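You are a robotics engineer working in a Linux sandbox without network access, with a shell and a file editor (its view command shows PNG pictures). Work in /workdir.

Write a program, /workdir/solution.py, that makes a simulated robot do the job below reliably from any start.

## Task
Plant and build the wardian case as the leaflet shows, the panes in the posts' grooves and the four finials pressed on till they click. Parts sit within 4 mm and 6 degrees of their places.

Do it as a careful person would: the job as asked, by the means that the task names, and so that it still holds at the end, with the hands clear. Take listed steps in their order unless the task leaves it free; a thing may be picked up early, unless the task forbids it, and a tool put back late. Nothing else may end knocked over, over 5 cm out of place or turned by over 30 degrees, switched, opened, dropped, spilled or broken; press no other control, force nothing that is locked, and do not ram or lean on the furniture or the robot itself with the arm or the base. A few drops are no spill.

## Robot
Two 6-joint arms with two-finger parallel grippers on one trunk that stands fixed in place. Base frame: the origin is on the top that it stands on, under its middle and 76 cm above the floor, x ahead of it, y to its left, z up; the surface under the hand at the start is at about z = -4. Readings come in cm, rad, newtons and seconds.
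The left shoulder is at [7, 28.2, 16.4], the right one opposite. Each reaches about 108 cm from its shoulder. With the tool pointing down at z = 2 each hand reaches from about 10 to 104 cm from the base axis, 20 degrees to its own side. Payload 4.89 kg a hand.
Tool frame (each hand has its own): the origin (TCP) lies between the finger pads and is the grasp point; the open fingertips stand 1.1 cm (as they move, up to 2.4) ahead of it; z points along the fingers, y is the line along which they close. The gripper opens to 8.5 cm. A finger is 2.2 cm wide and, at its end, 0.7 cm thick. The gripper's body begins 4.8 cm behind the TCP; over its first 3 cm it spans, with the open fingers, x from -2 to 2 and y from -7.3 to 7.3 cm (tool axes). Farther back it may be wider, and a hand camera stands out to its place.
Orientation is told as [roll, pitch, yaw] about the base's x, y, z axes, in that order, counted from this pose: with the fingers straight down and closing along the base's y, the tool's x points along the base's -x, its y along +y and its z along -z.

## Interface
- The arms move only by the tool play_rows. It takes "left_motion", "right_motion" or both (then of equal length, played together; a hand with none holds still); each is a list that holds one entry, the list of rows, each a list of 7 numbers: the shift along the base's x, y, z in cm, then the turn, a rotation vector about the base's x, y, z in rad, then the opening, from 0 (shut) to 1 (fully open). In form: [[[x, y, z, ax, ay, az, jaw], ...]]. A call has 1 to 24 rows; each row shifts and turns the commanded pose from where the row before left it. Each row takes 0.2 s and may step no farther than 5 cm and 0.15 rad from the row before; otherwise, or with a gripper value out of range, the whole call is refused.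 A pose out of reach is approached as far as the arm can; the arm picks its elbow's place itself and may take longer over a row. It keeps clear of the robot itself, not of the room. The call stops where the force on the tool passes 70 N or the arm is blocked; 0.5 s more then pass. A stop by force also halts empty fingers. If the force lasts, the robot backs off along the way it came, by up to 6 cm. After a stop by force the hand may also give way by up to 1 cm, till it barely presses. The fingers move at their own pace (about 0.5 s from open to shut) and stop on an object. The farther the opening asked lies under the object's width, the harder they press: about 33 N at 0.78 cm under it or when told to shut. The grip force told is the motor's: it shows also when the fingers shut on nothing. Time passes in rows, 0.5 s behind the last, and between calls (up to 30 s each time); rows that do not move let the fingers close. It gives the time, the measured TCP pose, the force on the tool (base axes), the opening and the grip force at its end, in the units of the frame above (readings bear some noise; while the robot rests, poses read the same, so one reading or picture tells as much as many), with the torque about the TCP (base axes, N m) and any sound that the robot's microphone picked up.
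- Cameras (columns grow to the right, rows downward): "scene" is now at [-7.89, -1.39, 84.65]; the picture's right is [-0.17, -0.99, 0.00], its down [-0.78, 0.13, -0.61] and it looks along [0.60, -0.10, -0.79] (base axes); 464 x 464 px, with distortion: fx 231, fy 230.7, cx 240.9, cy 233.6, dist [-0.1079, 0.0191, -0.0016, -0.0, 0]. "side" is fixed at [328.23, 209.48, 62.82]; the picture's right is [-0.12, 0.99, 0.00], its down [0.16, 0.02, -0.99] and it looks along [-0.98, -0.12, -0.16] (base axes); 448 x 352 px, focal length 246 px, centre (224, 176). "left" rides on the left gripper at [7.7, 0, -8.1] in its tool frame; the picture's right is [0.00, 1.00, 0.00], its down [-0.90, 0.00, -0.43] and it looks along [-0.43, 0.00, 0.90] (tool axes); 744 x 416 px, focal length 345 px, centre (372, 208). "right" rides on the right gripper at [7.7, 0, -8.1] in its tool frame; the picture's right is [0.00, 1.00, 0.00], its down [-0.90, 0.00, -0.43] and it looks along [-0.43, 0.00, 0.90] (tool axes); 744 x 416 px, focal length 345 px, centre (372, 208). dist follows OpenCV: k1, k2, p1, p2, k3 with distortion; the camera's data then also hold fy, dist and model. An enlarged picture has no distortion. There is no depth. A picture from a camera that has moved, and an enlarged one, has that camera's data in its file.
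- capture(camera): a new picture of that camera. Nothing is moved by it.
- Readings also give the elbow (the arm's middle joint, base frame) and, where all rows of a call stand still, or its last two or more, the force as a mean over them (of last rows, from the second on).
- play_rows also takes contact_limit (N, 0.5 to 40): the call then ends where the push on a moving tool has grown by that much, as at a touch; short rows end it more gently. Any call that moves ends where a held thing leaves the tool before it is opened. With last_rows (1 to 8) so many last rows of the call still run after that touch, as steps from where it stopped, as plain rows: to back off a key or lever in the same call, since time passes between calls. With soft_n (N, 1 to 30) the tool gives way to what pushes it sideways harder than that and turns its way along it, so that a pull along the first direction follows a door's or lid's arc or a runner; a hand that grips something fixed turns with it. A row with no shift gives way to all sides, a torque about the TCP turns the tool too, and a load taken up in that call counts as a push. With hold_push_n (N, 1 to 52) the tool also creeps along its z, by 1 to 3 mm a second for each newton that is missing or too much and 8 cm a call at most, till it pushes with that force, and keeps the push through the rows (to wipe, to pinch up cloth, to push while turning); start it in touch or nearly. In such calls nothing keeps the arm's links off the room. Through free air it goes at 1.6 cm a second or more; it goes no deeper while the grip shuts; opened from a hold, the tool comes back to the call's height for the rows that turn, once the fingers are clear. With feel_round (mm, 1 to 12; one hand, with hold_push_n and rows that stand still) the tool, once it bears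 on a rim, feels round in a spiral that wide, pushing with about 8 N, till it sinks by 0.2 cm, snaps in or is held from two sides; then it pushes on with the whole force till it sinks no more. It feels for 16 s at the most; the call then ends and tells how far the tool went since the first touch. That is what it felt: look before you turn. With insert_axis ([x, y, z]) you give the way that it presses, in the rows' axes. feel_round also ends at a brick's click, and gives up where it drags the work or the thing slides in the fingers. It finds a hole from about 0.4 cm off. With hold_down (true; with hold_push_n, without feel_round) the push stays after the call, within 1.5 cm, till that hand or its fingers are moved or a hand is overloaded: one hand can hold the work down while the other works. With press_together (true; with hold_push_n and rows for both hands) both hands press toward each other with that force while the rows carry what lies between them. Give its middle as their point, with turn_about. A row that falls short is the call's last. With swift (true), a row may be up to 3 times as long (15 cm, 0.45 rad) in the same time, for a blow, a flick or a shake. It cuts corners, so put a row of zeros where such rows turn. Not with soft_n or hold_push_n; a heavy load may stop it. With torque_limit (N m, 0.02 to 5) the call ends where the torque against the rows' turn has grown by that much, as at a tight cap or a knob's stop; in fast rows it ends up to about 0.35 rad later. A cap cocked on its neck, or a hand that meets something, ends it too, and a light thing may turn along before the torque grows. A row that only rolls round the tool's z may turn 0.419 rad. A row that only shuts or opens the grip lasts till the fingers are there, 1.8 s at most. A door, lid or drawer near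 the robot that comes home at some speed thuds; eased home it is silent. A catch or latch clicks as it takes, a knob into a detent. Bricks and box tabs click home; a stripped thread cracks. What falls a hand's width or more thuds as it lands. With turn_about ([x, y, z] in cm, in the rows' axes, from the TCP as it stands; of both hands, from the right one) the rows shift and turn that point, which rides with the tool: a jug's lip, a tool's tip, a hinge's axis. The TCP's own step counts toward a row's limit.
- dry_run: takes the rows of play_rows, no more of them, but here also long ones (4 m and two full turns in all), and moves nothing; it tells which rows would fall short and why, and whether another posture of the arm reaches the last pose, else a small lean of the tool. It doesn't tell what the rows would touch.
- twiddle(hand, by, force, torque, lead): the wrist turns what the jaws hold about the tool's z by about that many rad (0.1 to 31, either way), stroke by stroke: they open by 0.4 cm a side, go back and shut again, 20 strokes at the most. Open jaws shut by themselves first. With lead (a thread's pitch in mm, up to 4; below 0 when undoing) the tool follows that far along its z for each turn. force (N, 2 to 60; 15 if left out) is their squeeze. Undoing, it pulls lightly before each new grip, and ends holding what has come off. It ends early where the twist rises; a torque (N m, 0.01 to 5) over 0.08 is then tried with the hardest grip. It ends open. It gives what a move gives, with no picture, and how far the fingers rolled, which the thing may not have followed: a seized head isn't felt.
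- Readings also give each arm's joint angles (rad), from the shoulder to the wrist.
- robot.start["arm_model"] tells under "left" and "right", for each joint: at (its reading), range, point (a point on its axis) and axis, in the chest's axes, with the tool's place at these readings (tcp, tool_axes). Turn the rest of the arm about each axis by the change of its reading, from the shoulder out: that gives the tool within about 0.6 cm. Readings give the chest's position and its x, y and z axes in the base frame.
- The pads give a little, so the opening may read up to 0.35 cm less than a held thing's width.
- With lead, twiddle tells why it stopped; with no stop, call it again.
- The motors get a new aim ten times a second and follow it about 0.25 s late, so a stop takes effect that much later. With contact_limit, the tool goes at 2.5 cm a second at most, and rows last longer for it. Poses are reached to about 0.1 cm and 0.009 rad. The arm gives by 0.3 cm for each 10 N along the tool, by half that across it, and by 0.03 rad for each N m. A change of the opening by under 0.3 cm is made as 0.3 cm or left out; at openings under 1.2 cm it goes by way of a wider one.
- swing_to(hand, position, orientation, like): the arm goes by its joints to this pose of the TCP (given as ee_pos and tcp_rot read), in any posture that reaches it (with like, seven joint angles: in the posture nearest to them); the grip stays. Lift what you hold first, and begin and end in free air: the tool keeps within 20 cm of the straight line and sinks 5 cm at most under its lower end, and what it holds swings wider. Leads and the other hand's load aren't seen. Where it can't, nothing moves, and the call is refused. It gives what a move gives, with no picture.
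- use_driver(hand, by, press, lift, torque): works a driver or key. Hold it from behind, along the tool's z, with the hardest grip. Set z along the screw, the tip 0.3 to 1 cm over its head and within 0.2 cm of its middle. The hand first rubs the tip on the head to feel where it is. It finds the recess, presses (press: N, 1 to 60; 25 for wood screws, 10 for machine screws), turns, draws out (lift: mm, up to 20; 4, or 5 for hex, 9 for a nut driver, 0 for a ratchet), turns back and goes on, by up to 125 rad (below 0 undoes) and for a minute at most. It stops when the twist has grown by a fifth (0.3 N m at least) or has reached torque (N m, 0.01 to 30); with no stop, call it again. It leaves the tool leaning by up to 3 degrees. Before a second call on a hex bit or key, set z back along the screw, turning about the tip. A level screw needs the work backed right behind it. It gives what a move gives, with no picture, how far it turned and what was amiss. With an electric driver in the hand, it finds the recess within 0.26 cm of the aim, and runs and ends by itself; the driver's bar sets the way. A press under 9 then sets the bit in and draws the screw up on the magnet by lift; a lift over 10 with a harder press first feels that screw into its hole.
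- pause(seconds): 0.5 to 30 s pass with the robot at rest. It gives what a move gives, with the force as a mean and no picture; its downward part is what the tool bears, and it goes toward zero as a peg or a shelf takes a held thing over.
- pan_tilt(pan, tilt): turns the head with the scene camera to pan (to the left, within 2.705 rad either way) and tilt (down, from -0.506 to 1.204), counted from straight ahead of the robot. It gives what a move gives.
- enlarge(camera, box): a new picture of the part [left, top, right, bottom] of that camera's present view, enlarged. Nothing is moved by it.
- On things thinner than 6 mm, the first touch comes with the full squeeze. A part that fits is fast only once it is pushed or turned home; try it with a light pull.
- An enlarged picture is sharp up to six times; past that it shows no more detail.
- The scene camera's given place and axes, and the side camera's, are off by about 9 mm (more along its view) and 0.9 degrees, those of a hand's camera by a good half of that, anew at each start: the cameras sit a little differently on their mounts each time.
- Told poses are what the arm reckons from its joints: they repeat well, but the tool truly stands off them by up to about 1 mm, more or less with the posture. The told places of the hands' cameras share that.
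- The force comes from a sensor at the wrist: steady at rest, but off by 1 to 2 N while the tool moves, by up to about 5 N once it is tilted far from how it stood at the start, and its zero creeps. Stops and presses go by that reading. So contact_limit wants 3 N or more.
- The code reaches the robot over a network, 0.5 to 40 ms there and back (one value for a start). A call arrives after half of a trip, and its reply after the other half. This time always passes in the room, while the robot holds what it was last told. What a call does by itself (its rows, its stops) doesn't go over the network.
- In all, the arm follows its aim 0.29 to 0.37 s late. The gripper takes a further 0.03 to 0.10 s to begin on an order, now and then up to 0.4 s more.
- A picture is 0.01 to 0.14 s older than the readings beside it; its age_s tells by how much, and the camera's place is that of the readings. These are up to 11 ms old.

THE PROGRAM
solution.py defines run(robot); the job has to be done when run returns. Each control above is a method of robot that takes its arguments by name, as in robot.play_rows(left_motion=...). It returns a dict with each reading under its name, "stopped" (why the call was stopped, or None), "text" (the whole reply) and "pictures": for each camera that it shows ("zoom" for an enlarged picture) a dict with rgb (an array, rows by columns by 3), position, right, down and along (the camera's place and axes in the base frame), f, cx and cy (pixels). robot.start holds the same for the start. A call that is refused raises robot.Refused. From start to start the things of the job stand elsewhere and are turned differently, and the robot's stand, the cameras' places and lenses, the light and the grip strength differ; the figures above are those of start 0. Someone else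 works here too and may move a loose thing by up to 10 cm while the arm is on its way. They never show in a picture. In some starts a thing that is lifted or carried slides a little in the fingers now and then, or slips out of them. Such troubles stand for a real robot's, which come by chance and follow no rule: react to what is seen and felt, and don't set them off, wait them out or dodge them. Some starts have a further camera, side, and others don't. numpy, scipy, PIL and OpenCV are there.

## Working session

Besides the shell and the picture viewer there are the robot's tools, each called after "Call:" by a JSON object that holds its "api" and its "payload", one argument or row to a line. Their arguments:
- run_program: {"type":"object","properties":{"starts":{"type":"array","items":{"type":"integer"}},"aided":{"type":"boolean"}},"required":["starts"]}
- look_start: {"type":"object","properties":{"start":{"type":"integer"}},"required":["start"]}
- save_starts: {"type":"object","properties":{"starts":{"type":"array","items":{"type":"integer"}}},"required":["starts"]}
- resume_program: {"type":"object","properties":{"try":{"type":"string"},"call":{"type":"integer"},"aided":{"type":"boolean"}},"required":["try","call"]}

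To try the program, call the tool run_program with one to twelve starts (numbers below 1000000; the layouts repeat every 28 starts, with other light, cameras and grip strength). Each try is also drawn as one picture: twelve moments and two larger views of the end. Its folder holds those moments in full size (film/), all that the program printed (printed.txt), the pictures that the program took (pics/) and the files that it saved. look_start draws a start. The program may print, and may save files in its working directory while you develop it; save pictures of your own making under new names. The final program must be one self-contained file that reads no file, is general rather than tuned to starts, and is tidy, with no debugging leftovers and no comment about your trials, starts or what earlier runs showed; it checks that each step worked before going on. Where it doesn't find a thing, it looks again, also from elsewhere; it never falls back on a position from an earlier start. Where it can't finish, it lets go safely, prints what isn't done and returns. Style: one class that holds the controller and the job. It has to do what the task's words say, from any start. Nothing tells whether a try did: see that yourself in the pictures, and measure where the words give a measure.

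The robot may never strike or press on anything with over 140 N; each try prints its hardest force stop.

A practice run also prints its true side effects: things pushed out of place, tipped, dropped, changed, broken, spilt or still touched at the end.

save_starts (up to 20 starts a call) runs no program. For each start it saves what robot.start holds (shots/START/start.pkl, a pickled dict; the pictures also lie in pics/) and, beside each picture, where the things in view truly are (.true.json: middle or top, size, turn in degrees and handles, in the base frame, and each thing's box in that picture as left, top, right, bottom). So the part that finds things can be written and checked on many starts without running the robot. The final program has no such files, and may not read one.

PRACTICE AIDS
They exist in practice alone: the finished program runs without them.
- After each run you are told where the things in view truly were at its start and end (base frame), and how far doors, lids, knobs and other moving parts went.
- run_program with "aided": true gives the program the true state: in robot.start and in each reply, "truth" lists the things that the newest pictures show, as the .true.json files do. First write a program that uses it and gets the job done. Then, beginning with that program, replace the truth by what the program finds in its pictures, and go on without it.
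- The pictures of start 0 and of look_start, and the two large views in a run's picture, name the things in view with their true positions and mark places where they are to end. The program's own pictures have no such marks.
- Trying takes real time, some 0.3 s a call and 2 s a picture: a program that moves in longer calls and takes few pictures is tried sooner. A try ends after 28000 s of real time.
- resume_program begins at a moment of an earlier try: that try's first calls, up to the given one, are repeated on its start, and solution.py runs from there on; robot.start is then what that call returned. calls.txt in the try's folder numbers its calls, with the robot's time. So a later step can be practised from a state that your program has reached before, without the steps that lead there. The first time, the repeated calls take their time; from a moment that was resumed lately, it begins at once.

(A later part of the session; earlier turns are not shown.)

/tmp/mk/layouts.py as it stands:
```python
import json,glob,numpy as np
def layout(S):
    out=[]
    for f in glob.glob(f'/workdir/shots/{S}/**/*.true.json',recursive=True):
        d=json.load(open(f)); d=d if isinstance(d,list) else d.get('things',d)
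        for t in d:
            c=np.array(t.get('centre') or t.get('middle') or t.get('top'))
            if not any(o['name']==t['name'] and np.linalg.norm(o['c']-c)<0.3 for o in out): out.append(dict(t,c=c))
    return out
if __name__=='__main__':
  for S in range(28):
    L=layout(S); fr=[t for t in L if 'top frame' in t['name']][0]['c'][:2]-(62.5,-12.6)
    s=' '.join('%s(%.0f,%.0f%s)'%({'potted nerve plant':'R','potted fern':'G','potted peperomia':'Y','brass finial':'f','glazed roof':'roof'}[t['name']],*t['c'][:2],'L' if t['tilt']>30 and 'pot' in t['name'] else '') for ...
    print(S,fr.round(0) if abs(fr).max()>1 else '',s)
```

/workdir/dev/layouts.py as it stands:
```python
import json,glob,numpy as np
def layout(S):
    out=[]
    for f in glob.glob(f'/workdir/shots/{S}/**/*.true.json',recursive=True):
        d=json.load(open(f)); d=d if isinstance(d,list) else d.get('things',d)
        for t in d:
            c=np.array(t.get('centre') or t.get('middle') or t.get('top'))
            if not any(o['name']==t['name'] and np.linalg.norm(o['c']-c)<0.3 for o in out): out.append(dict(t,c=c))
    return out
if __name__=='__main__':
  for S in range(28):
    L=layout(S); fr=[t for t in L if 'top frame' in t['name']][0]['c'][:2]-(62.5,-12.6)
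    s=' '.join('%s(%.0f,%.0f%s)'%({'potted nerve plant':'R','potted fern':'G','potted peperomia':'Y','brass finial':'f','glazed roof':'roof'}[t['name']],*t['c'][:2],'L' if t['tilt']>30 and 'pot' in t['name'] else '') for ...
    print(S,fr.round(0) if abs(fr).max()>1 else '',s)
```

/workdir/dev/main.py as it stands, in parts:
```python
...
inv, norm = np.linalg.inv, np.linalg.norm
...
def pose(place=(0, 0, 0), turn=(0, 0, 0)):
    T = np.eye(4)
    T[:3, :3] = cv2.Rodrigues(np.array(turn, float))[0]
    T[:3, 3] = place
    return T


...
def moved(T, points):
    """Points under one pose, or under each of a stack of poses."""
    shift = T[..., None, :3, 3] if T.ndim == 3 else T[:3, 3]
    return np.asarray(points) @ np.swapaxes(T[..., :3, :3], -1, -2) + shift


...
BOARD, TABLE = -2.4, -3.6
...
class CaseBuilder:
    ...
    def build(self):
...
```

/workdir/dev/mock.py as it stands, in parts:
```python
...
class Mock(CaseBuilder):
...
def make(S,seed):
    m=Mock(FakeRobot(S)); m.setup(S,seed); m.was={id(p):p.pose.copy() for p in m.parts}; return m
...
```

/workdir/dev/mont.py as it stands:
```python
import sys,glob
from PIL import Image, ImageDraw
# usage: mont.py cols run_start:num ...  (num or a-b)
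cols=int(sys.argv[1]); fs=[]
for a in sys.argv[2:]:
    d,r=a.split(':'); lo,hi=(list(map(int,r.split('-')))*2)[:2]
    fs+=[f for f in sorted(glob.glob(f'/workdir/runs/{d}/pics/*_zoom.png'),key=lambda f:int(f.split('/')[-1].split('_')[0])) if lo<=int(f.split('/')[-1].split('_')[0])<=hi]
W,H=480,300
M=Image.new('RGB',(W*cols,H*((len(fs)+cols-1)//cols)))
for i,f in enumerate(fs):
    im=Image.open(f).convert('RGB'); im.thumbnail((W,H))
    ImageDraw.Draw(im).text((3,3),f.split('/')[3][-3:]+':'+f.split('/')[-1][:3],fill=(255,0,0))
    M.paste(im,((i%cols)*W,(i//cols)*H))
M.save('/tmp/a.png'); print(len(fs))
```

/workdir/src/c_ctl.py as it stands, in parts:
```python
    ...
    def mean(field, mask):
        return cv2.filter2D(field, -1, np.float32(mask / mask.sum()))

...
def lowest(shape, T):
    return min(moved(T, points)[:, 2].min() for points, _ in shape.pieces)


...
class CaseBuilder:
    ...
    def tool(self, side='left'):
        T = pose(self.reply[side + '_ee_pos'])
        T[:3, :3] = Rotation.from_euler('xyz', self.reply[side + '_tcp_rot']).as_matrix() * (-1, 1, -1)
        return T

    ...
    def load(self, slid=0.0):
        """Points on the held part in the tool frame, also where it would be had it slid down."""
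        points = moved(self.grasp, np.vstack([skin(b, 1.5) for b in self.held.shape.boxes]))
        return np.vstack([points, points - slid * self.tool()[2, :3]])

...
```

View /tmp/a.png

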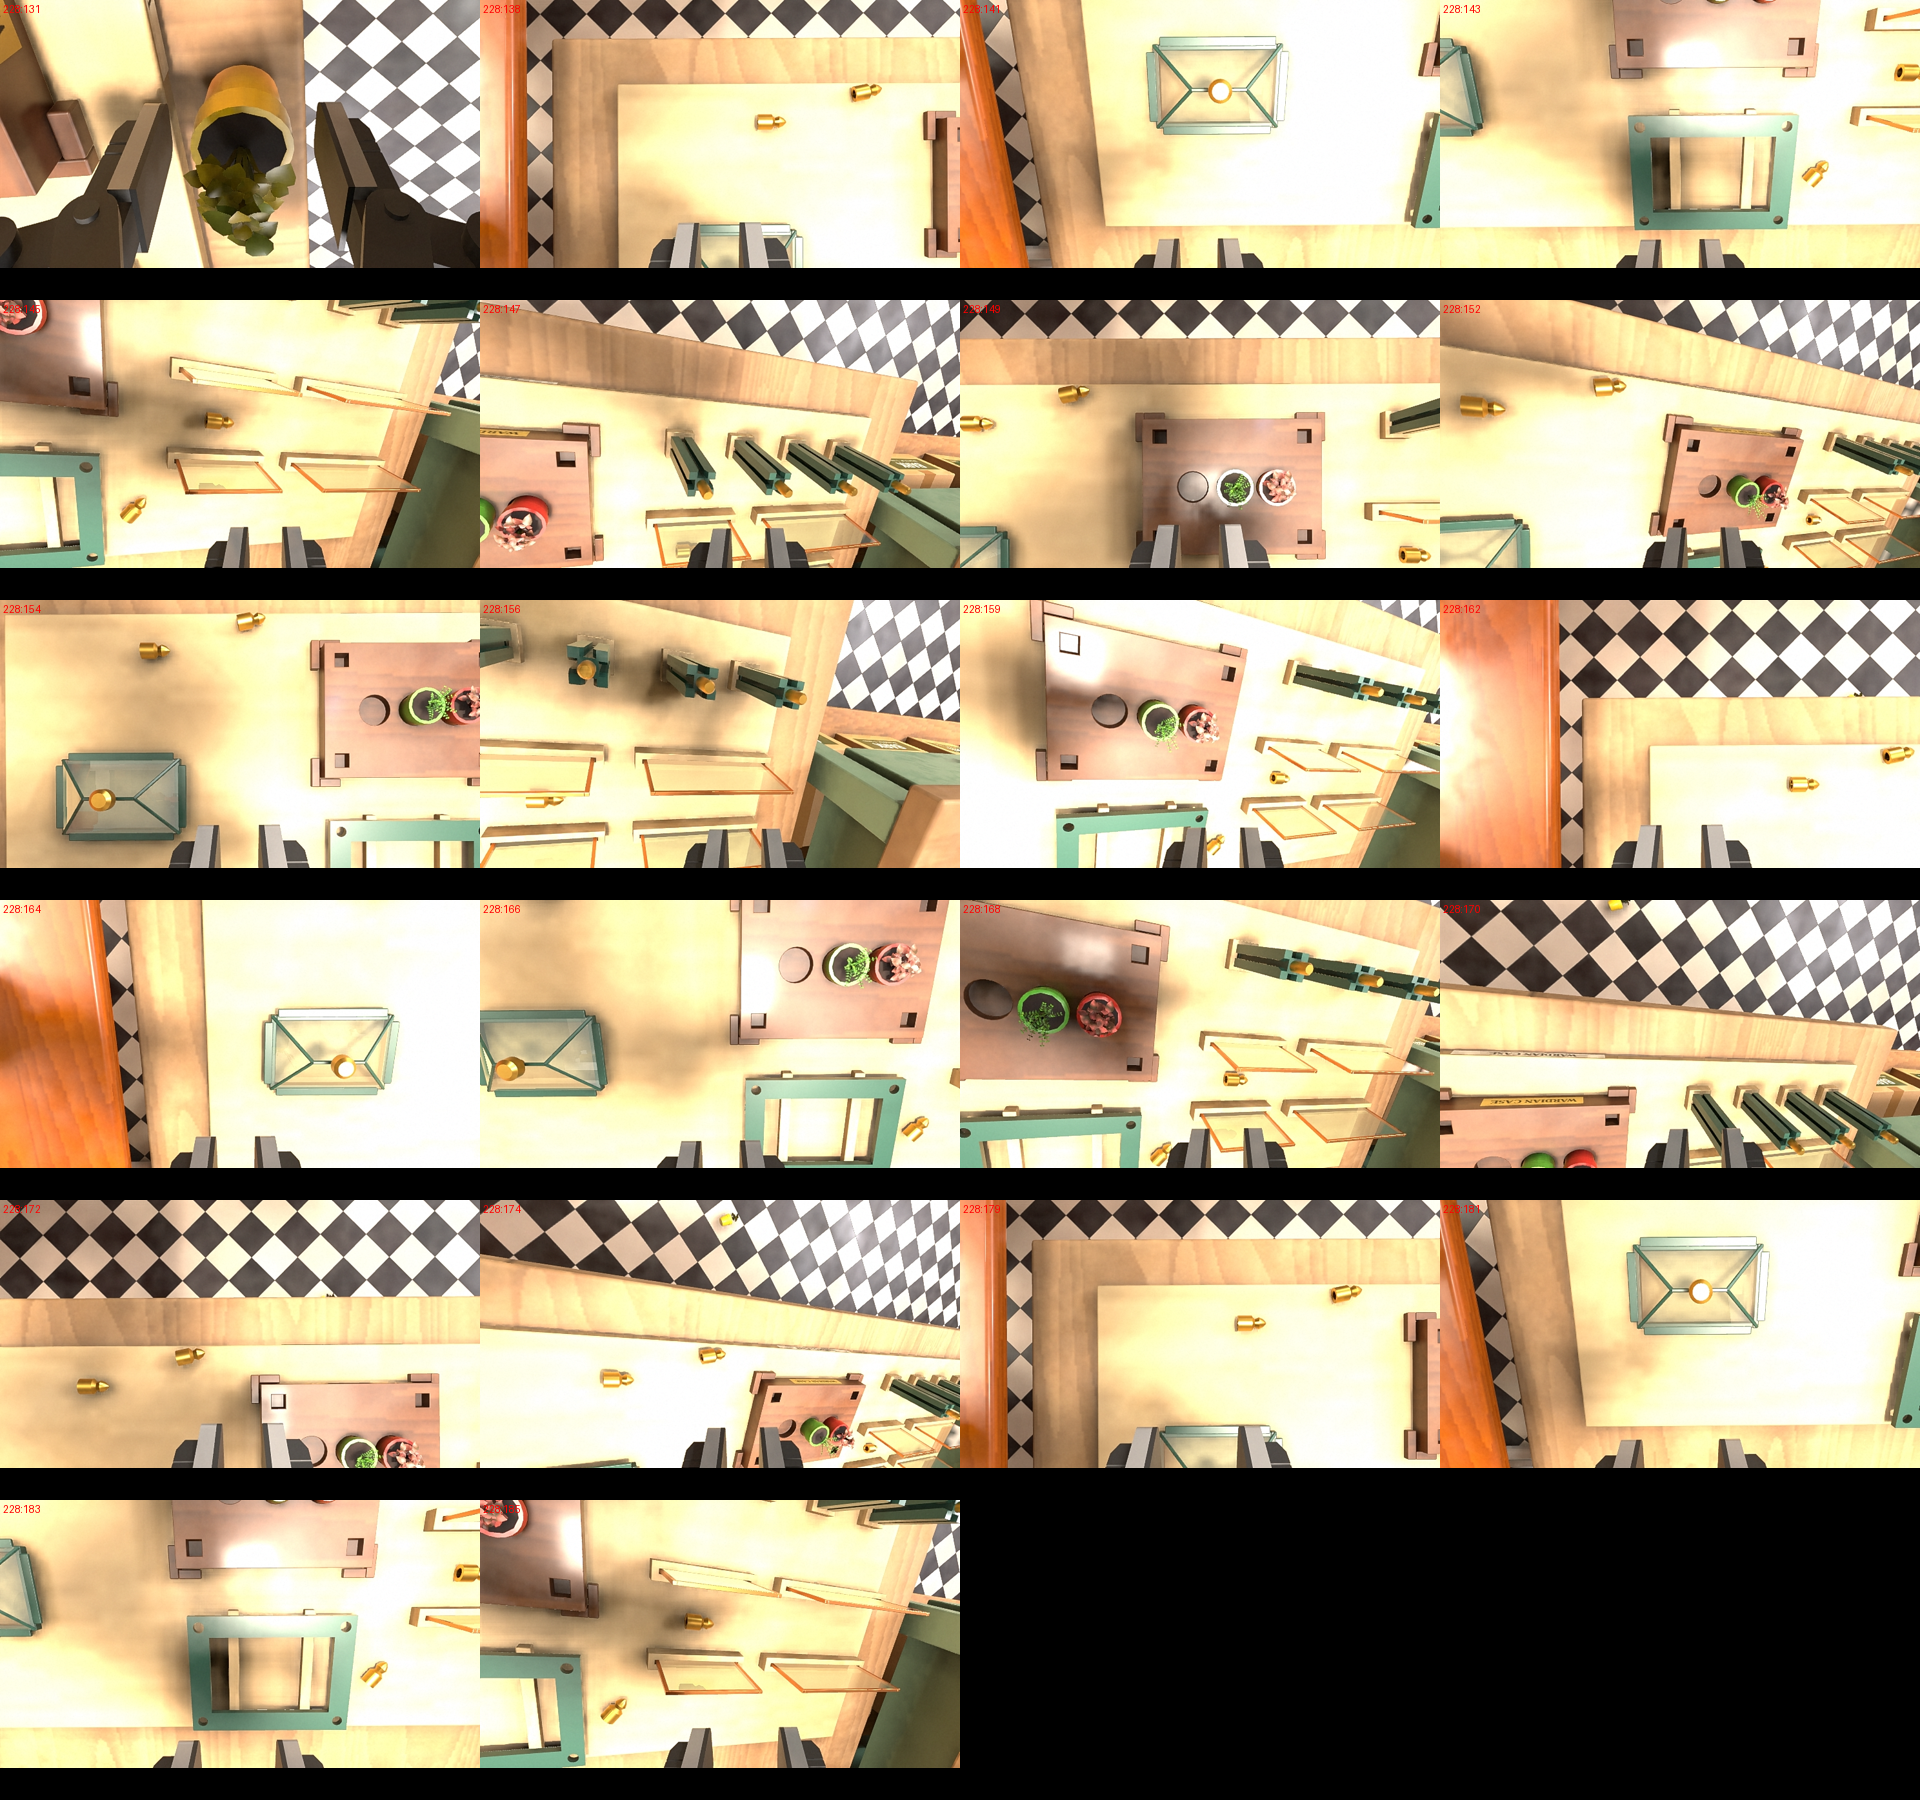

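```bash
cd /workdir; sed -n '98,117p' runs/031_start228/calls.txt; ls runs/031_start228/pics | sed -n '75,110p' | grep png | tr '\n' ' '; cat runs/031_start228/pics/131_zoom.json; cat runs/031_start228/printed.txt; cat src/hooks.py; cat dev/lg.py
```

```text
98 205.9 s play_rows
99 207.4 s play_rows
100 207.4 s enlarge
101 207.5 s enlarge
102 210.0 s play_rows
103 210.0 s enlarge
104 211.1 s play_rows
105 214.3 s play_rows
106 215.2 s play_rows
107 216.1 s play_rows
108 218.8 s play_rows
109 218.8 s enlarge
110 220.3 s play_rows
111 221.8 s play_rows
112 224.2 s play_rows
113 225.5 s play_rows
114 226.9 s play_rows
115 230.2 s play_rows
116 230.3 s enlarge
117 231.8 s play_rows
131_zoom.png 138_zoom.png 141_zoom.png 143_zoom.png 145_zoom.png 147_zoom.png 149_zoom.png 152_zoom.png 154_zoom.png 156_zoom.png 159_zoom.png 162_zoom.png 164_zoom.png 166_zoom.png 168_zoom.png 170_zoom.png 172_zoom.png 174_zoom.png {"position": [62.37, 16.48, 8.28], "right": [0.0885, 0.9961, -0.0043], "down": [0.8993, -0.0781, 0.4302], "along": [0.4282, -0.0419, -0.9027], "f": 563.5, "cx": 381.8, "cy": 76.7, "age_s": 0.075}looking again: the yellow pot slipped from the fingers
looking again: no yellow pot was found
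looking again: no yellow pot was found
looking again: no yellow pot was found
looking again: no yellow pot was found
looking again: no yellow pot was found
stopped: no yellow pot was found; not done: yellow pot, post, long pane, short pane, frame, finial, roof


# ======== dev hooks
import pickle as _pk, time as _tm, traceback as _tb
np.set_printoptions(precision=2,suppress=True,linewidth=200)
_LF=open('log.txt','w'); _S=Record(me=None,views=[],fits=[],states=[],truth=[],depth=0,t0=_tm.process_time())
def L(*a): print('%6.1f'%(_S.me.reply['time_s'] if _S.me else 0),' '*_S.depth+' '.join(map(str,a)),file=_LF,flush=True)
_S.off=np.zeros(3)
def _dump(): _pk.dump(dict(views=_S.views,fits=_S.fits,states=_S.states,kit=_S.me.kit,off=_S.off),open('log.pkl','wb'))
class _Robot:
    def __init__(s,r): s._r=r; s.start=r.start; s.Refused=r.Refused; s.n=0
    def __getattr__(s,k):
        def f(**a):
            r=getattr(s._r,k)(**a); s.n+=1
            if 'truth' in r and k=='enlarge': _S.truth=r['truth']
            if k=='play_rows':
                x={q:v for q,v in r.items() if not q.startswith(('time_s','left_','right_','chest','head ','stopped','text','pictures','truth','left joints','right joints','stops so far'))}
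                if x or r['stopped']: L('EV',s.n,str(r['stopped'])[:75],x,r['left_ee_pos'],'F',r['left_ft_force'],'w',r['left_grip_width'])
            return r
        return f
_snap=CaseBuilder.snap
def snap(self,*a,**k):
    v=_snap(self,*a,**k); v.id=len(_S.views); v.truth=_S.truth
    _S.views.append(dict({q:getattr(v,q) for q in('pose','told','f','centre','camera','balls','hand','truth')},ref=self.board_colour[v.camera].copy(),call=self.robot.n)); return v
CaseBuilder.snap=snap
_fit=fit
def _caller():
    n=[f.name for f in _tb.extract_stack() if f.name not in('g','fit','match','_caller')]
    return n[-1] if n[-1]!='verify' else ('look' if n[-2]=='put' else 'lift' if n[-3]=='pick_up' else 'held')
_NM={'red pot':'nerve','green pot':'fern','yellow pot':'pep','long pane':'long glass','short pane':'short glass'}
_H={'post':5.85,'long pane':4.2,'short pane':4.2,'frame':0.4,'roof':3.2,'finial':1.35,'red pot':3.0,'green pot':3.4,'yellow pot':3.1,'plinth':-1.2,'pin':0}
def fit(views,blockers,shape,guesses,reach,slack,frame=None):
    t=_tm.process_time(); r=_fit(views,blockers,shape,guesses,reach,slack,frame); name=[k for k,v in KINDS.items() if v is shape][0]
    c=moved(r.pose,Z*_H[name]); T=[t for v in views for t in v.truth if _NM.get(name,name) in t['name']]; e=''
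    if T: T=min(T,key=lambda t:norm(c-t['centre'])); e='err %s tyaw %s tilt %s'%(c-T['centre']-_S.off,T['yaw'],T['tilt'])
    _S.fits.append(dict(name=name,views=[v.id for v in views],blockers=[vars(b) for b in blockers],guesses=guesses,reach=reach,slack=slack,frame=frame,pose=r.pose,support=r.support,truth=T,caller=_caller()))
    ax=r.pose[:3,0 if upright(r.pose) else 2]
    if _S.fits[-1]['caller'] not in('candidate','watch','calibrate') : L('fit#%d'%(len(_S.fits)-1),_S.fits[-1]['caller'][:4]+('' if np.any(reach) else '0'),name,'sup %.2f'%r.support,[len(k.points) for k in r.lines],c,'yaw %.1f tilt %.1f'%(math.degrees(math.atan2(ax[1],ax[0])),math.degrees(math.acos(min(1,r.pose[2,2])))),e,'%.1fs'%(_tm.process_time()-t))
    return r
def _wrap(n):
    f=getattr(CaseBuilder,n)
    def g(self,*a,**k):
        L(n,'call',self.robot.n,*[getattr(x,'name',x) for x in a if isinstance(x,(str,Record)) and (isinstance(x,str) or hasattr(x,'name'))]); _S.depth+=1
        try: r=f(self,*a,**k)
        except Trouble as e:
            if not hasattr(e,'seen'):
                L('TROUBLE',n,e); e.seen=1; _S.states.append(dict(kit=self.kit,parts=[(p.name,p.pose,p.seated,p is self.held) for p in self.parts],grasp=self.grasp,opening=self.opening,reply={k:v for k,v in self.reply.items() if k.startswith(('left_','right_'))}))
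            raise
        finally: _S.depth-=1
        if n=='calibrate':
            tp=[t for v in _S.views for t in v['truth'] if 'plinth' in t['name']]; tp2=[t for v in _S.views for t in v['truth'] if 'top frame' in t['name']]
            if tp: _S.off=self.kit[:3,3]-tp[0]['centre']-1.2*Z
            elif tp2: _S.off=self.kit[:3,3]-tp2[0]['centre']-(0,15.8,.8)
        if n=='calibrate': L('kit',self.kit[:3,3],'yaw %.2f'%math.degrees(self.kit[1,0]),{k:(v[:3,3],np.degrees(cv2.Rodrigues(v[:3,:3])[0].ravel())) for k,v in self.mount_error.items()},self.board_colour)
        if n=='survey': L('parts',[(p.name,moved(p.pose,p.shape.middle).round(1).tolist()) for p in self.parts if not p.seated and p.name not in STORES],'lacking',{n:self.lacking(n) for n,_ in STEPS if self.lacking(n)})
        if n=='take': L(' tool',self.tool()[:3,3],'z',self.tool()[:3,2],'x',self.tool()[:3,0],'w',self.reply['left_grip_width'],self.reply['left_grip_force'])
        if n=='survey': _dump()
        return r
    setattr(CaseBuilder,n,g)
for _n in ('find_kit','calibrate','survey','take','put','set_aside','seat_one','click_home','back_off','make_room','sight_pins','feel_in'): _wrap(_n)
def run(robot):
    me=_S.me=CaseBuilder(_Robot(robot))
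    try: me.run()
    finally: _dump(); L('cpu',_tm.process_time()-_S.t0)
import sys,re
# lg.py RUN [t0 t1] [q]: compact log; q = only the noteworthy lines
r=sys.argv[1]; a=[x for x in sys.argv[2:] if x!='q']; q='q' in sys.argv; t0,t1=(map(float,a) if a else (0,1e9)); prev=None; last=''
for l in open(f'/workdir/runs/{r}/log.txt'):
    try: t=float(l.split()[0])
    except: continue
    if not t0<=t<=t1: continue
    l=re.sub(r'\s+',' ',l.strip()).replace('[ ','[').replace(' ]',']').replace('stopped in ','').replace('(left hand): the force on the tool changed by as much as','touch')
    m=re.match(r'(\S+) fit#(\d+) (\w+) (.*?) sup (\S+) (\[.*?\]) (\[.*?\]) yaw (\S+) tilt (\S+)(?: err (\[.*?\]) tyaw (\S+) tilt (\S+))?',l)
    if m:
        e=max(abs(float(x)) for x in m[10][1:-1].split()) if m[10] else 0
        if m[3].endswith('0'): prev=float(m[5]); continue
        used=prev is None or float(m[5])>prev+0.06
        s=f"{t:.0f} #{m[2]} {m[3]} {m[4]} {'' if prev is None else '%.2f/'%prev}{m[5]} {m[6]}"+(f" {m[7]} yaw {m[8]} tilt {m[9]} err {m[10]} {m[11]} {m[12]}" if used else '')
        note=(prev is not None and used) or (used and e>0.17) or max(prev or 0,float(m[5]))<0.47; prev=None
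        if note or not q: print(s)
    elif 'seat_one' in l and 'TROUBLE' not in l or ' put call' in l or 'make_room call' in l: continue
    elif q and (' tool ' in l or 'touch {}' in l or 'take call' in l or ' kit ' in l or 'find_kit' in l or 'calibrate' in l or 'survey call' in l or 'lacking {}' in l or 'snap' in l or 'click_home call' in l): continue
    else: print(l[:230])
```

```bash
cd /workdir; python3 - <<'E'
import glob,json
fs=sorted(glob.glob('runs/031_start224/pics/*_zoom.json'),key=lambda f:int(f.split('/')[-1].split('_')[0]))
prev=None
for f in fs:
    j=json.load(open(f)); 
    if j['position'][2]>30 and j['position'][2]<40 and abs(j['along'][2])>0.99: print(f.split('/')[-1][:3],j['position'],end=' | ')
E
```

```text
033 [33.7, 4.28, 33.24] | 044 [59.65, 4.27, 33.29] | 426 [33.72, 4.22, 33.21] | 436 [59.78, 4.16, 33.38] | 472 [33.77, 4.33, 33.24] | 482 [59.81, 4.4, 33.19] | 
```

```bash
cd /workdir; python3 dev/mont.py 4 031_start224:385-426 031_start224:436-470 031_start224:486-510
```

```text
32
```

View /tmp/a.png

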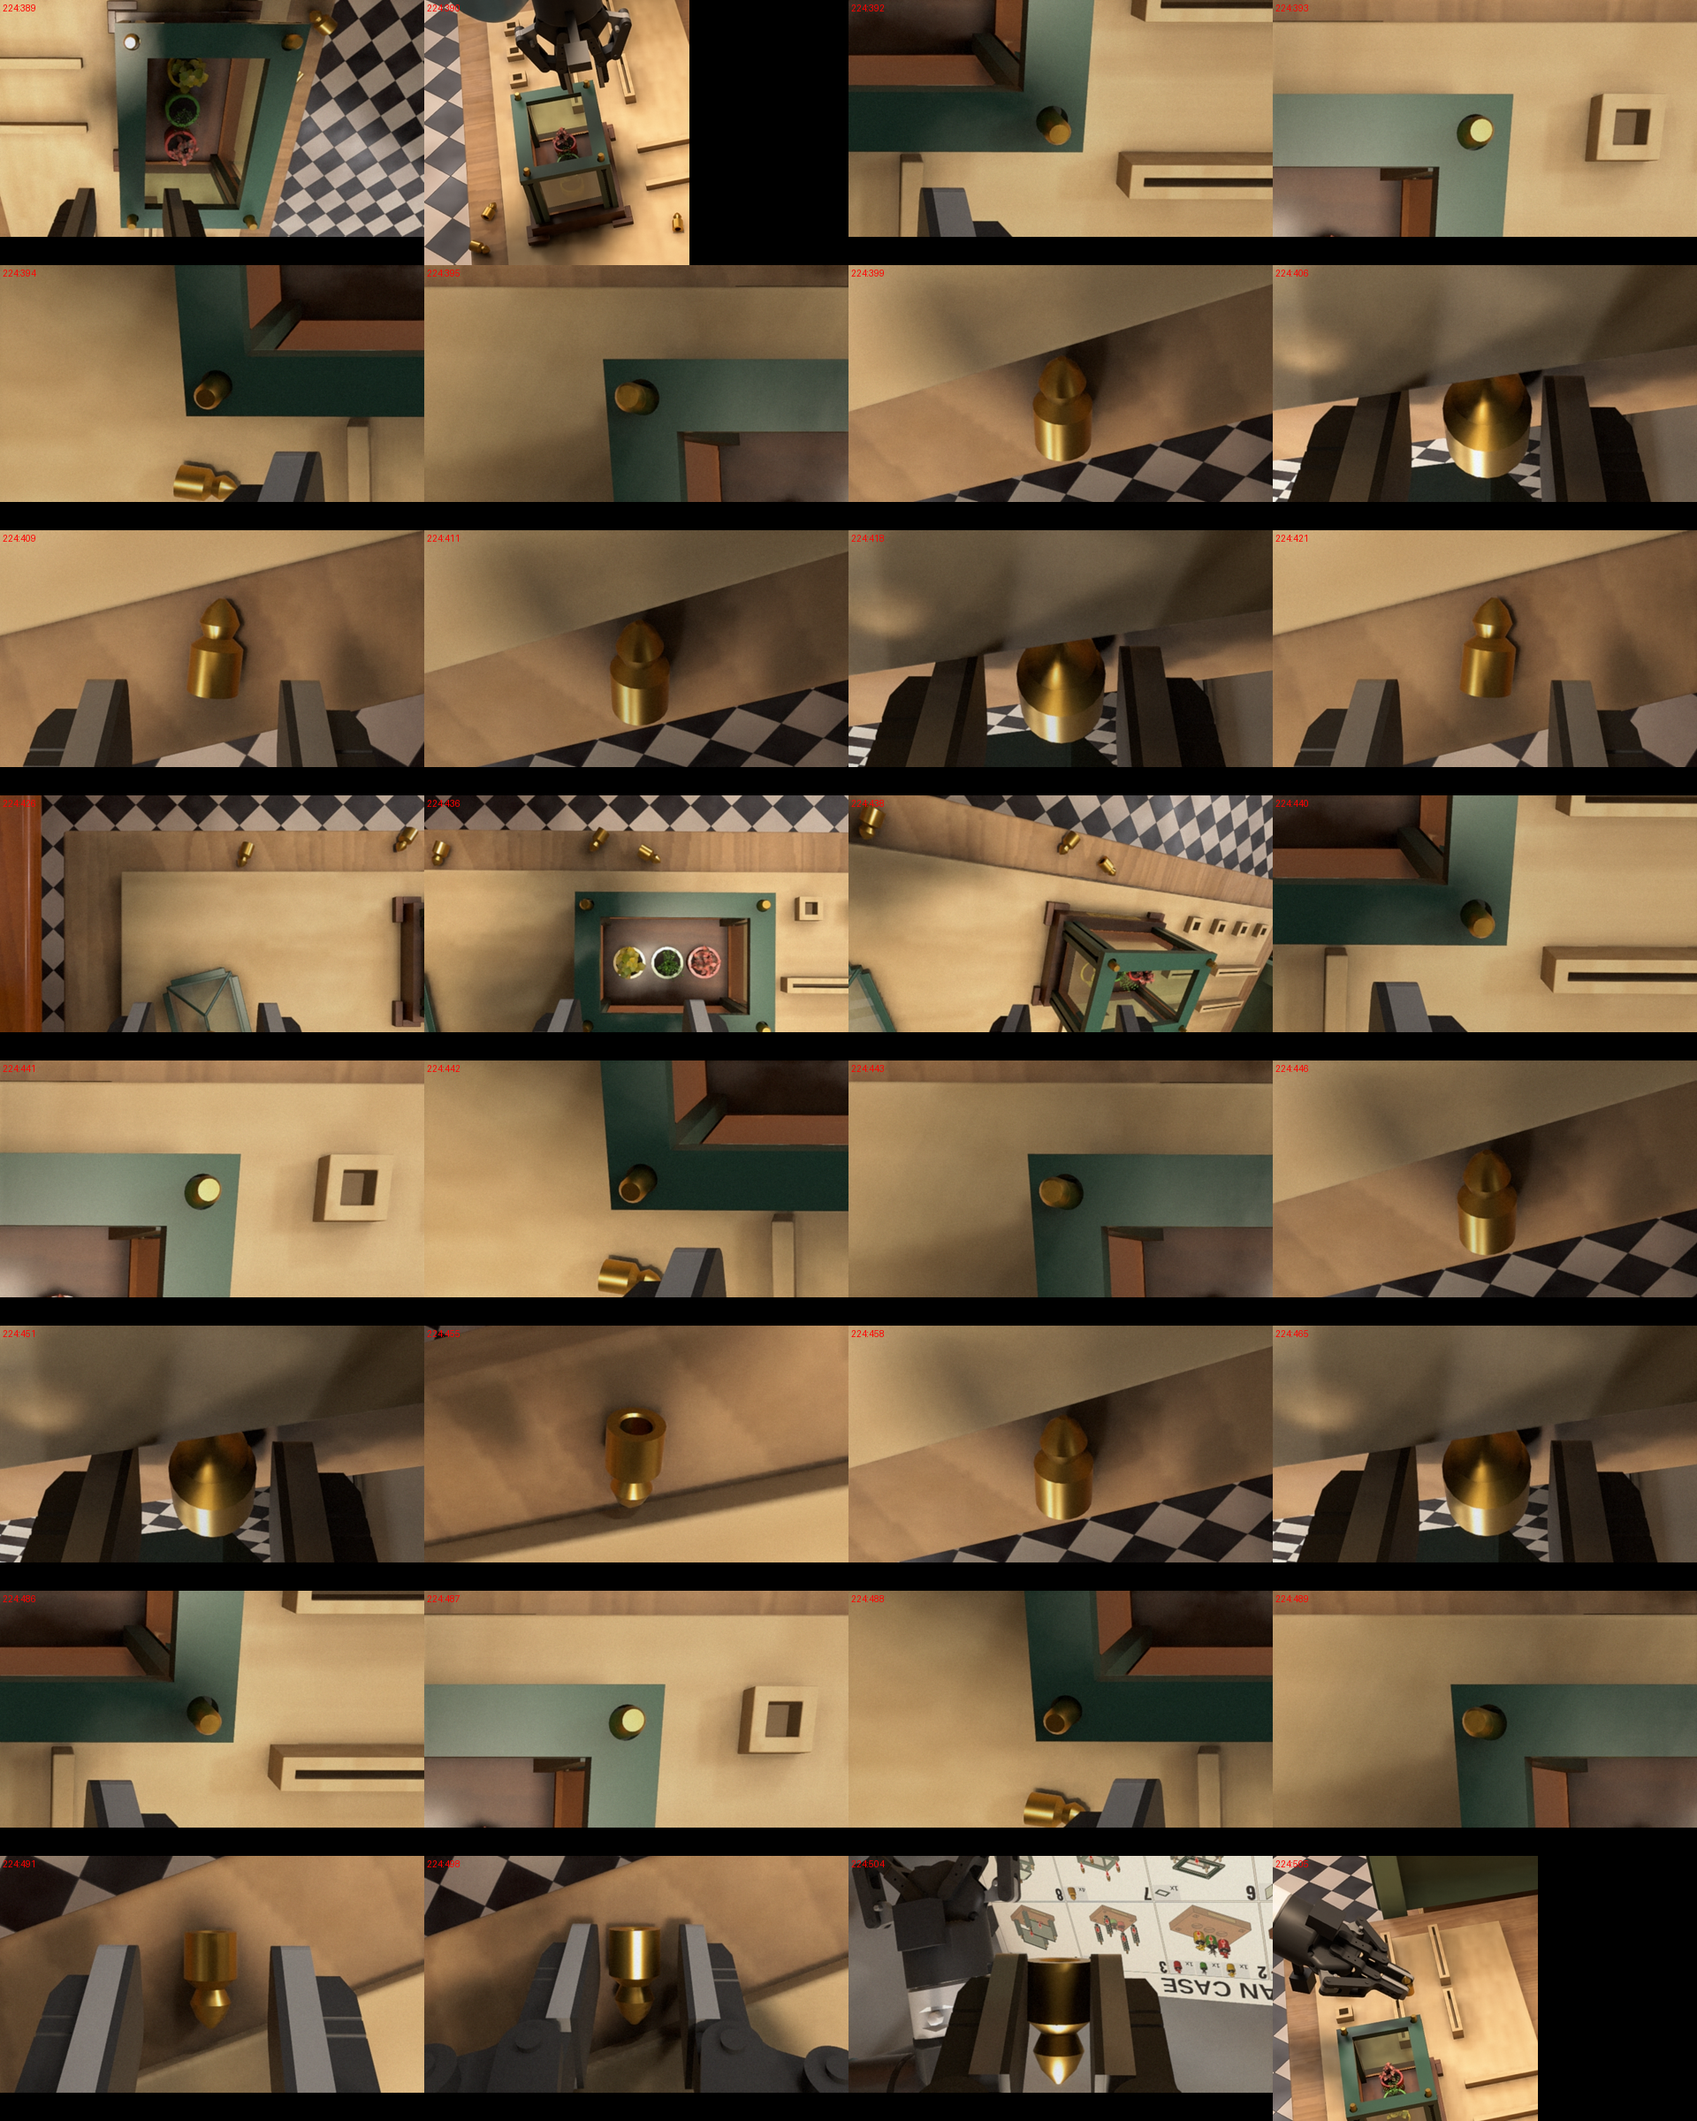

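```bash
cd /workdir; for r in 020 021 024 025 029 030 031; do for d in runs/${r}_start*; do s=$(grep -v "planted and built" $d/printed.txt | sed 's/looking again: //' | uniq | cut -c1-60 | tr '\n' '|'); [ -n "$s" ] && echo "${d#runs/} $s" | cut -c1-200; done; done; cat src/x_drop.py src/x_drop2.py; sed -n 1,200p dev/mock.py
```

```text
020_start0 the red pot is not where it was|the finial slipped from the fingers|no roof was found|
020_start15 the finial slipped from the fingers|a finial did not click|stopped: a finial did not click; not done: finial, roof|
020_start26 the finial is not where it was|the finial slipped from the fingers|the finial is not where it was|stopped: the finial is not where it was; not done: red pot, |
020_start4 the finial is not where it was|stopped: the finial is not where it was; not done: red pot, |
020_start6 the finial slipped from the fingers|a finial did not click|
020_start8 the finial is not where it was|there is no room to set the finial down|
020_start9 the finial slipped from the fingers|there is no room to set the finial down|the roof slipped from the fingers|
021_start1 the finial does not go into its seat|
021_start12 there is no room to take the finial|the roof is not where it was|
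021_start13 the finial does not go into its seat|there is no room to set the finial down|the finial is not where it was|
021_start14 the short pane does not show where it should be|no short pane was found|stopped: no short pane was found; not done: short pane, fram|
021_start15 the short pane does not go into its seat|the frame does not go into its seat|there is no room to set the finial down|the finial is not where it was|the finial does not go into its seat|the
021_start16 the red pot is not where it was|there is no room to set the finial down|the finial slipped from the fingers|
021_start17 the finial is not where it was|
021_start18 the finial slipped from the fingers|no finial was found|stopped: no finial was found; not done: finial, roof|
021_start4 the finial is not where it was|there is no room to set the finial down|
024_start1 the long pane slipped from the fingers|
024_start15 the finial slipped from the fingers|the roof slipped from the fingers|the roof is not where it was|stopped: the roof is not where it was; not done: roof|
024_start24 there is no room to set the long pane down|the finial is not where it was|
025_start115 the post slipped from the fingers|
025_start117 the finial is not where it was|
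025_start120 the finial is not where it was|
025_start121 the finial is not where it was|
025_start123 the post slipped from the fingers|
029_start197 the finial slipped from the fingers|
029_start202 the finial is not where it was|
029_start206 the finial is not where it was|
029_start208 the finial slipped from the fingers|
029_start209 the finial is not where it was|the finial slipped from the fingers|
030_start212 the finial is not where it was|
030_start214 the yellow pot is not where it was|
030_start218 the finial is not where it was|
030_start221 the post does not show where it should be|
031_start224 the finial could not be reached|there is no room to take the finial|
031_start227 the roof is not where it was|
031_start228 the yellow pot slipped from the fingers|no yellow pot was found|stopped: no yellow pot was found; not done: yellow pot, post|
031_start234 the finial slipped from the fingers|the finial is not where it was|
_pick=CaseBuilder.pick_up
def pick_up(self,part,goals):
    _pick(self,part,goals)
    if not hasattr(self,'todo'):
        self.rng=np.random.default_rng(int(abs(self.robot.start['pictures']['scene']['rgb'].astype(int).sum()))%100000)
        self.todo={'green pot':1,'post':int(self.rng.integers(1,5)),'frame':1,'roof':1}
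        if self.rng.random()<0.4: self.todo['short pane' if self.rng.random()<0.5 else 'long pane']=2
    if part.name in self.todo:
        self.todo[part.name]-=1
        if self.todo[part.name]==0:
            if part.name=='post' and self.rng.random()<0.5: self.straight(pose((-self.rng.uniform(0,3),-self.rng.uniform(0,3),0))@self.tool())
            L('FORCED DROP',part.name); self.held=None; self.set_jaws(self.reply['left_grip_width']+0.4); self.robot.pause(seconds=1.0)
            raise Trouble('forced drop')
CaseBuilder.pick_up=pick_up
_pick=CaseBuilder.pick_up
def pick_up(self,part,goals):
    _pick(self,part,goals)
    if not hasattr(self,'todo'):
        self.rng=np.random.default_rng(int(abs(self.robot.start['pictures']['scene']['rgb'].astype(int).sum()))%100000)
        self.todo=list(self.rng.permutation(['beside','topple','no','no'])); self.todo=[x for t in self.todo for x in ([t] if t=='no' else [t,'no'])]; self.yellow=True
    how=self.todo.pop(0) if part.name=='post' and self.todo else 'no'
    if part.name=='yellow pot' and self.yellow: how='drop'; self.yellow=False
    if how=='no': return
    if how=='beside': self.straight(pose((-self.rng.uniform(0,3),self.rng.uniform(-3,3),0))@self.tool())
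    if how=='topple':
        place=self.free_places(part,True)[0][:3,3]
        for _ in range(60):
            a=self.rng.uniform(0,7); T=pose(place-3*heading(a)+1.2*Z,np.cross(Z,heading(a))*0.5)@pose(turn=Z*self.rng.uniform(0,7))
            try: self.travel(raised(T@inv(self.grasp),4),least=0.5,slid=0); self.straight(T@inv(self.grasp),0.5,contact_limit=4); break
            except Trouble: pass
    L('FORCED DROP',part.name,how); self.held=None; self.set_jaws(self.reply['left_grip_width']+(3 if how=='topple' else 0.4)); self.robot.pause(seconds=1.0)
    raise Trouble('forced drop')
CaseBuilder.pick_up=pick_up
_seat=CaseBuilder.seat_one
CaseBuilder.seat_one=lambda self,name: name in (*POTS,"post") and _seat(self,name)
"""kinematic mock of the whole job: planning only"""
import sys,time,copy,io,contextlib
from sim import *
from layouts import layout
NM={'potted nerve plant':'red pot','potted fern':'green pot','potted peperomia':'yellow pot','brass finial':'finial','glazed roof':'roof'}
class Mock(CaseBuilder):
    def setup(s,S,seed):
        b=builder(S); s.reply=b.reply; rng=s.rng=np.random.default_rng(seed*100+S); s.t=0; s.events=[]; s.worst=9
        L=layout(S); fr=[t for t in L if 'top frame' in t['name']][0]['c']; s.kit=pose((fr[0],fr[1]+15.8,-0.4))
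        s.parts=[new_part(n,s.kit@pose(p)) for n in STORES for p in STORES[n]]
        for t in L:
            if t['name'] in NM:
                n=NM[t['name']]; sh=KINDS[n]; c=t['c']; lev=s.kit[2,3]+(BOARD if abs(c[0]-s.kit[0,3])<39 and -22<c[1]-s.kit[1,3]<10 else TABLE)
                yaw=math.radians(t['yaw'])
                if t['tilt']>30:
                    for _ in range(50):
                        a=yaw+(rng.integers(4) if n=='finial' else 1)*math.pi/2; T=lying(sh,np.r_[c[:2],lev]-(0 if n=='finial' else 1.3)*heading(a),a)
                        if gaps(moved(T,sh.corners),solids(s.obstacles()[1:] if lev<-3 else s.obstacles()[2:])).min()>-0.2: break
                else: T=pose((*c[:2],lev),Z*yaw)
                s.parts.append(new_part(n,T))
        while s.lacking('finial'):
            p=new_part('finial',pose((rng.uniform(25,80),rng.uniform(-15,15),0)))
            if s.shove(p,10): s.parts.append(p)
        if seed>1:
            loose=[p for p in s.parts if p.name not in STORES]
            for i in rng.choice(len(loose),3,replace=False): s.shove(loose[i],10)
        s.q=s.inverse(pose((60,3,25),Y*math.pi)); s.set_pose()
    def shove(s,p,dist):
        for _ in range(60):
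            c=p.pose[:3,3]+heading(s.rng.uniform(0,7))*s.rng.uniform(2,dist); lv=s.levels(c); k=moved(inv(s.kit),c)
            if c[0]<18.5 or k[1]>13.5 or k[1]<-26: continue
            for lev in lv:
                if lev>-1: continue
                a=s.rng.uniform(0,7); T=lying(p.shape,np.r_[c[:2],lev],a) if not upright(p.pose) or p.name=='finial' else pose((*c[:2],lev),Z*a)
                pts=moved(T,np.vstack([skin(b,0.7) for b in p.shape.boxes])); pts[:,2]=np.maximum(pts[:,2],lev+0.6)
                kk=moved(inv(s.kit),pts)
                if lev>-3 and not((abs(kk[:,0])<39)&(kk[:,1]<10)&(kk[:,1]>-22)).all(): continue
                if gaps(pts,solids(s.obstacles(but=p))).min()>0.5: p.pose=T; return True
    def set_pose(s):
        T=s.forward(s.q)[0]; s.reply['left_ee_pos']=T[:3,3]; s.reply['left_tcp_rot']=Rotation.from_matrix(T[:3,:3]*(-1,1,-1)).as_euler('xyz')
        j=np.zeros(7); j[s.arms['left'].used]=s.q; s.reply['left_joint angles']=j
    def play(s,steps,side='left',**o):
        T=s.tool(); s.t+=0.5*math.ceil(len(steps)/24)
        for st in steps:
            st=np.array(st,float); assert norm(st[:3])<=5 and norm(st[3:])<=0.15,st
            P=T[:3,3]+st[:3]; T=pose(turn=st[3:])@T; T[:3,3]=P; s.t+=max(0.2,norm(st[:3])/2.5 if o else 0)
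            for _ in range(8):
                F,pts,ax=s.forward(s.q); m=step_between(F,T)*(1,1,1,30,30,30)
                if abs(m).max()<0.003: break
                J=np.c_[np.cross(ax,F[:3,3]-pts),30*ax]; s.q=s.q+np.linalg.solve(J@J.T+0.01*np.eye(6),J@m)
            else: s.events.append('IK!')
            if s.check:
                r=s.room(T,s.q,max(s.opening,s.reply['left_grip_width']),solids(s.obstacles(but=s.target)[3:]))
                if r<-0.3 and r<s.worst: s.worst=r; s.events.append('hit %.1f %s'%(r,s.target and s.target.name))
        s.set_pose(); s.reply['left_grip_width']=s.opening or s.width
        if o.get('contact_limit',0)>20: s.sounds+='snap'; return True
        return False
    target=None; check=False; width=0
    def plan(s,part,goals=(),*a,**k):
        r=super().plan(part,goals,*a,**k)
        if r: s.width=r.width
        return r
    def take(s,part,goals):
        s.target=part; super().take(part,goals); s.before=s.tool()
        if s.width>part.shape.width+.2: s.events.append('w%.1f'%s.width)
    def lower(s,depth,limit,slow=1.0):
        if not s.held: return super().lower(depth,limit,slow)
        if sys._getframe(1).f_code.co_name=='feel_in' and limit!=6: return super().lower(depth,limit,slow)
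        super().lower(depth-0.4 if depth<20 else s.HOVER,limit,slow); return True
    def sight_pins(s,seats): s.aim(s.kit[:3, 3] + (0, -3, 10), (0, 5, 22)); return seats
    def release(s): s.held.pose=s.tool()@s.grasp; return super().release()
    def locate(s,part): return 0
    def verify(s,part,guesses,*a,**k): return guesses[0]
    def set_aside(s,part,*a,**k):
        r=super().set_aside(part,*a,**k); s.events.append(('aside ' if r else 'NOaside ')+'%s(%.0f,%.0f)'%(part.name,*s.was[id(part)][:2,3])); return r
    def back_off(s):
        s.events.append('T:'+str(sys.exc_info()[1])); p=s.held; T=p and p.pose
        super().back_off()
    park_right_arm=find_kit=calibrate=lambda s:None
    def survey(s,*a): pass
    def inspect(s,*a): return False
def make(S,seed):
    m=Mock(FakeRobot(S)); m.setup(S,seed); m.was={id(p):p.pose.copy() for p in m.parts}; return m
def one(S,seed,check=False):
    m=make(S,seed); m.check=check; t=time.process_time()
    try:
        with contextlib.redirect_stdout(io.StringIO()): m.build()
        r='ok'
    except Trouble as e: r='FAIL %s %s'%(e,[(p.name,p.pose[:3,3].round(1).tolist(),p.pose[:3,2].round(1).tolist()) for p in m.parts if p.name==m.step() and not p.seated][:2])
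    return m,'%d/%d %s t%.0f cpu%.0f %s'%(S,seed,r,m.t,time.process_time()-t,' '.join(dict.fromkeys(m.events)))
def job(a): return one(*a)[1]
if __name__=='__main__':
    import multiprocessing as mp
    L=[(S,seed,'check' in sys.argv) for seed in eval(sys.argv[2]) for S in eval(sys.argv[1])]; bad=0
    with mp.Pool(2) as p:
        for r in p.imap(job,L):
            bad+='FAIL' in r
            if 'q' not in sys.argv or 'FAIL' in r or 'T:' in r or 'hit' in r or 'IK!' in r: print(r,flush=True)
    print(bad,'of',len(L),'failed')
def tr(s,goal,least=0,slid=0):
    print=lambda *a: sys.stderr.write(' '.join(map(str,a))+'\n')
    print('start',s.joints(),s.tool()[:3,3],'goal',s.inverse(goal),goal[:3,3],goal[:3,2])
    boxes=solids(s.obstacles()); load=s.load(slid) if s.held else None; start=s.tool()
    for lift in (0,6,15,26):
        level, stations = min(start[2, 3], goal[2, 3]) + lift, [s.joints()]
        for T in (T for T in (start, goal) if T[2, 3] < level):
            over = (s.inverse(pose((-back, 0, level - T[2, 3])) @ T) for back in (0, 4, 8, 14))
            stations += itertools.islice((joints for joints in over if joints is not None), 1)
        path,poses=s.joint_path(stations+[s.inverse(goal)])
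        print(lift,len(stations),np.array([s.room(T,j,1.5,boxes,load=load) for j,T in zip(path,poses)]).round(1)[::2])
    print(np.array([T[:3,3] for T in poses])[::8].round(0).tolist())
def dbg_travel():
    old=Mock.travel
    def t(s,*a,**k):
        try: old(s,*a,**k)
        except Trouble: tr(s,*a,**k); raise
    Mock.travel=t
```

```bash
cd /workdir/dev; export OMP_NUM_THREADS=1 OPENBLAS_NUM_THREADS=1; nproc; cat > edge.py <<'E'
"""exposure of carried parts near the table's edge, by phase"""
import sys,collections,pickle
from mock import *
import mock
_play=Mock.play
def play(s,steps,side='left',**o):
    if s.held and s.opening==0:
        names=[]; f=sys._getframe(1)
        while f: names.append(f.f_code.co_name); f=f.f_back
        ph=next((n for n in names if n in('pick_up','show_held','feel_in','lay_down','put')),'other')
        T=s.tool()
        for st in steps:
            st=np.array(st,float); P=T[:3,3]+st[:3]; T=pose(turn=st[3:])@T; T[:3,3]=P
            k=moved(inv(s.kit)@T@s.grasp,s.held.shape.middle); low=lowest(s.held.shape,inv(s.kit)@T@s.grasp)
            d=min(14.3-k[1],k[0]+45.5,43-k[0]); lev=0 if abs(k[0])<8.2 and abs(k[1])<6.2 else BOARD if abs(k[0])<39 and k[1]<10 else TABLE
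            h=max(low-lev,0); risk=1.0 if d<0 else math.exp(-d/(0.3+0.7*h))
            s.rows.append((s.held.name,ph,d,h,risk,s.home[:3,3].round().tolist()))
    return _play(s,steps,side,**o)
Mock.play=play
def job(a):
    m=make(*a); m.rows=[]; m.check=True
    try:
        with contextlib.redirect_stdout(io.StringIO()): m.build()
        r='ok'
    except Trouble as e: r='FAIL %s'%e
    return a,r,m.rows,list(dict.fromkeys(m.events)),m.t
if __name__=='__main__':
    import multiprocessing as mp
    with mp.Pool(2) as p: R=p.map(job,[(S,seed) for seed in eval(sys.argv[2]) for S in eval(sys.argv[1])],1)
    pickle.dump(R,open(sys.argv[3],'wb'))
    for a,r,rows,ev,t in R:
        if r!='ok' or any(e.startswith(('T:','hit','IK')) for e in ev): print(a,r,ev)
    S=collections.defaultdict(lambda:np.zeros(3))
    for a,r,rows,ev,t in R:
        for n,ph,d,h,risk,home in rows:
            if ph in('pick_up','show_held'): S[n.split()[-1],ph]+=(0.2,0.2*risk,0.2*(d<0))
    for k,v in sorted(S.items()): print(k,'time %.0f mean risk %.3f outside %.1fs'%(v[0],v[1]/v[0],v[2]))
    print('mean t',np.mean([x[4] for x in R]))
E
timeout 570 python3 edge.py "range(0,28)" "[0]" /tmp/edge0.pkl
```

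```text
1
('finial', 'pick_up') time 419 mean risk 0.100 outside 0.0s
('finial', 'show_held') time 699 mean risk 0.282 outside 4.8s
('frame', 'pick_up') time 67 mean risk 0.002 outside 0.0s
('frame', 'show_held') time 98 mean risk 0.170 outside 0.0s
('pane', 'pick_up') time 269 mean risk 0.024 outside 0.0s
('pane', 'show_held') time 484 mean risk 0.260 outside 0.0s
('post', 'pick_up') time 269 mean risk 0.077 outside 0.0s
('post', 'show_held') time 367 mean risk 0.303 outside 0.0s
('pot', 'pick_up') time 239 mean risk 0.152 outside 0.0s
('pot', 'show_held') time 208 mean risk 0.167 outside 0.0s
('roof', 'pick_up') time 67 mean risk 0.014 outside 0.0s
('roof', 'show_held') time 117 mean risk 0.284 outside 0.0s
mean t 720.89642857145
```

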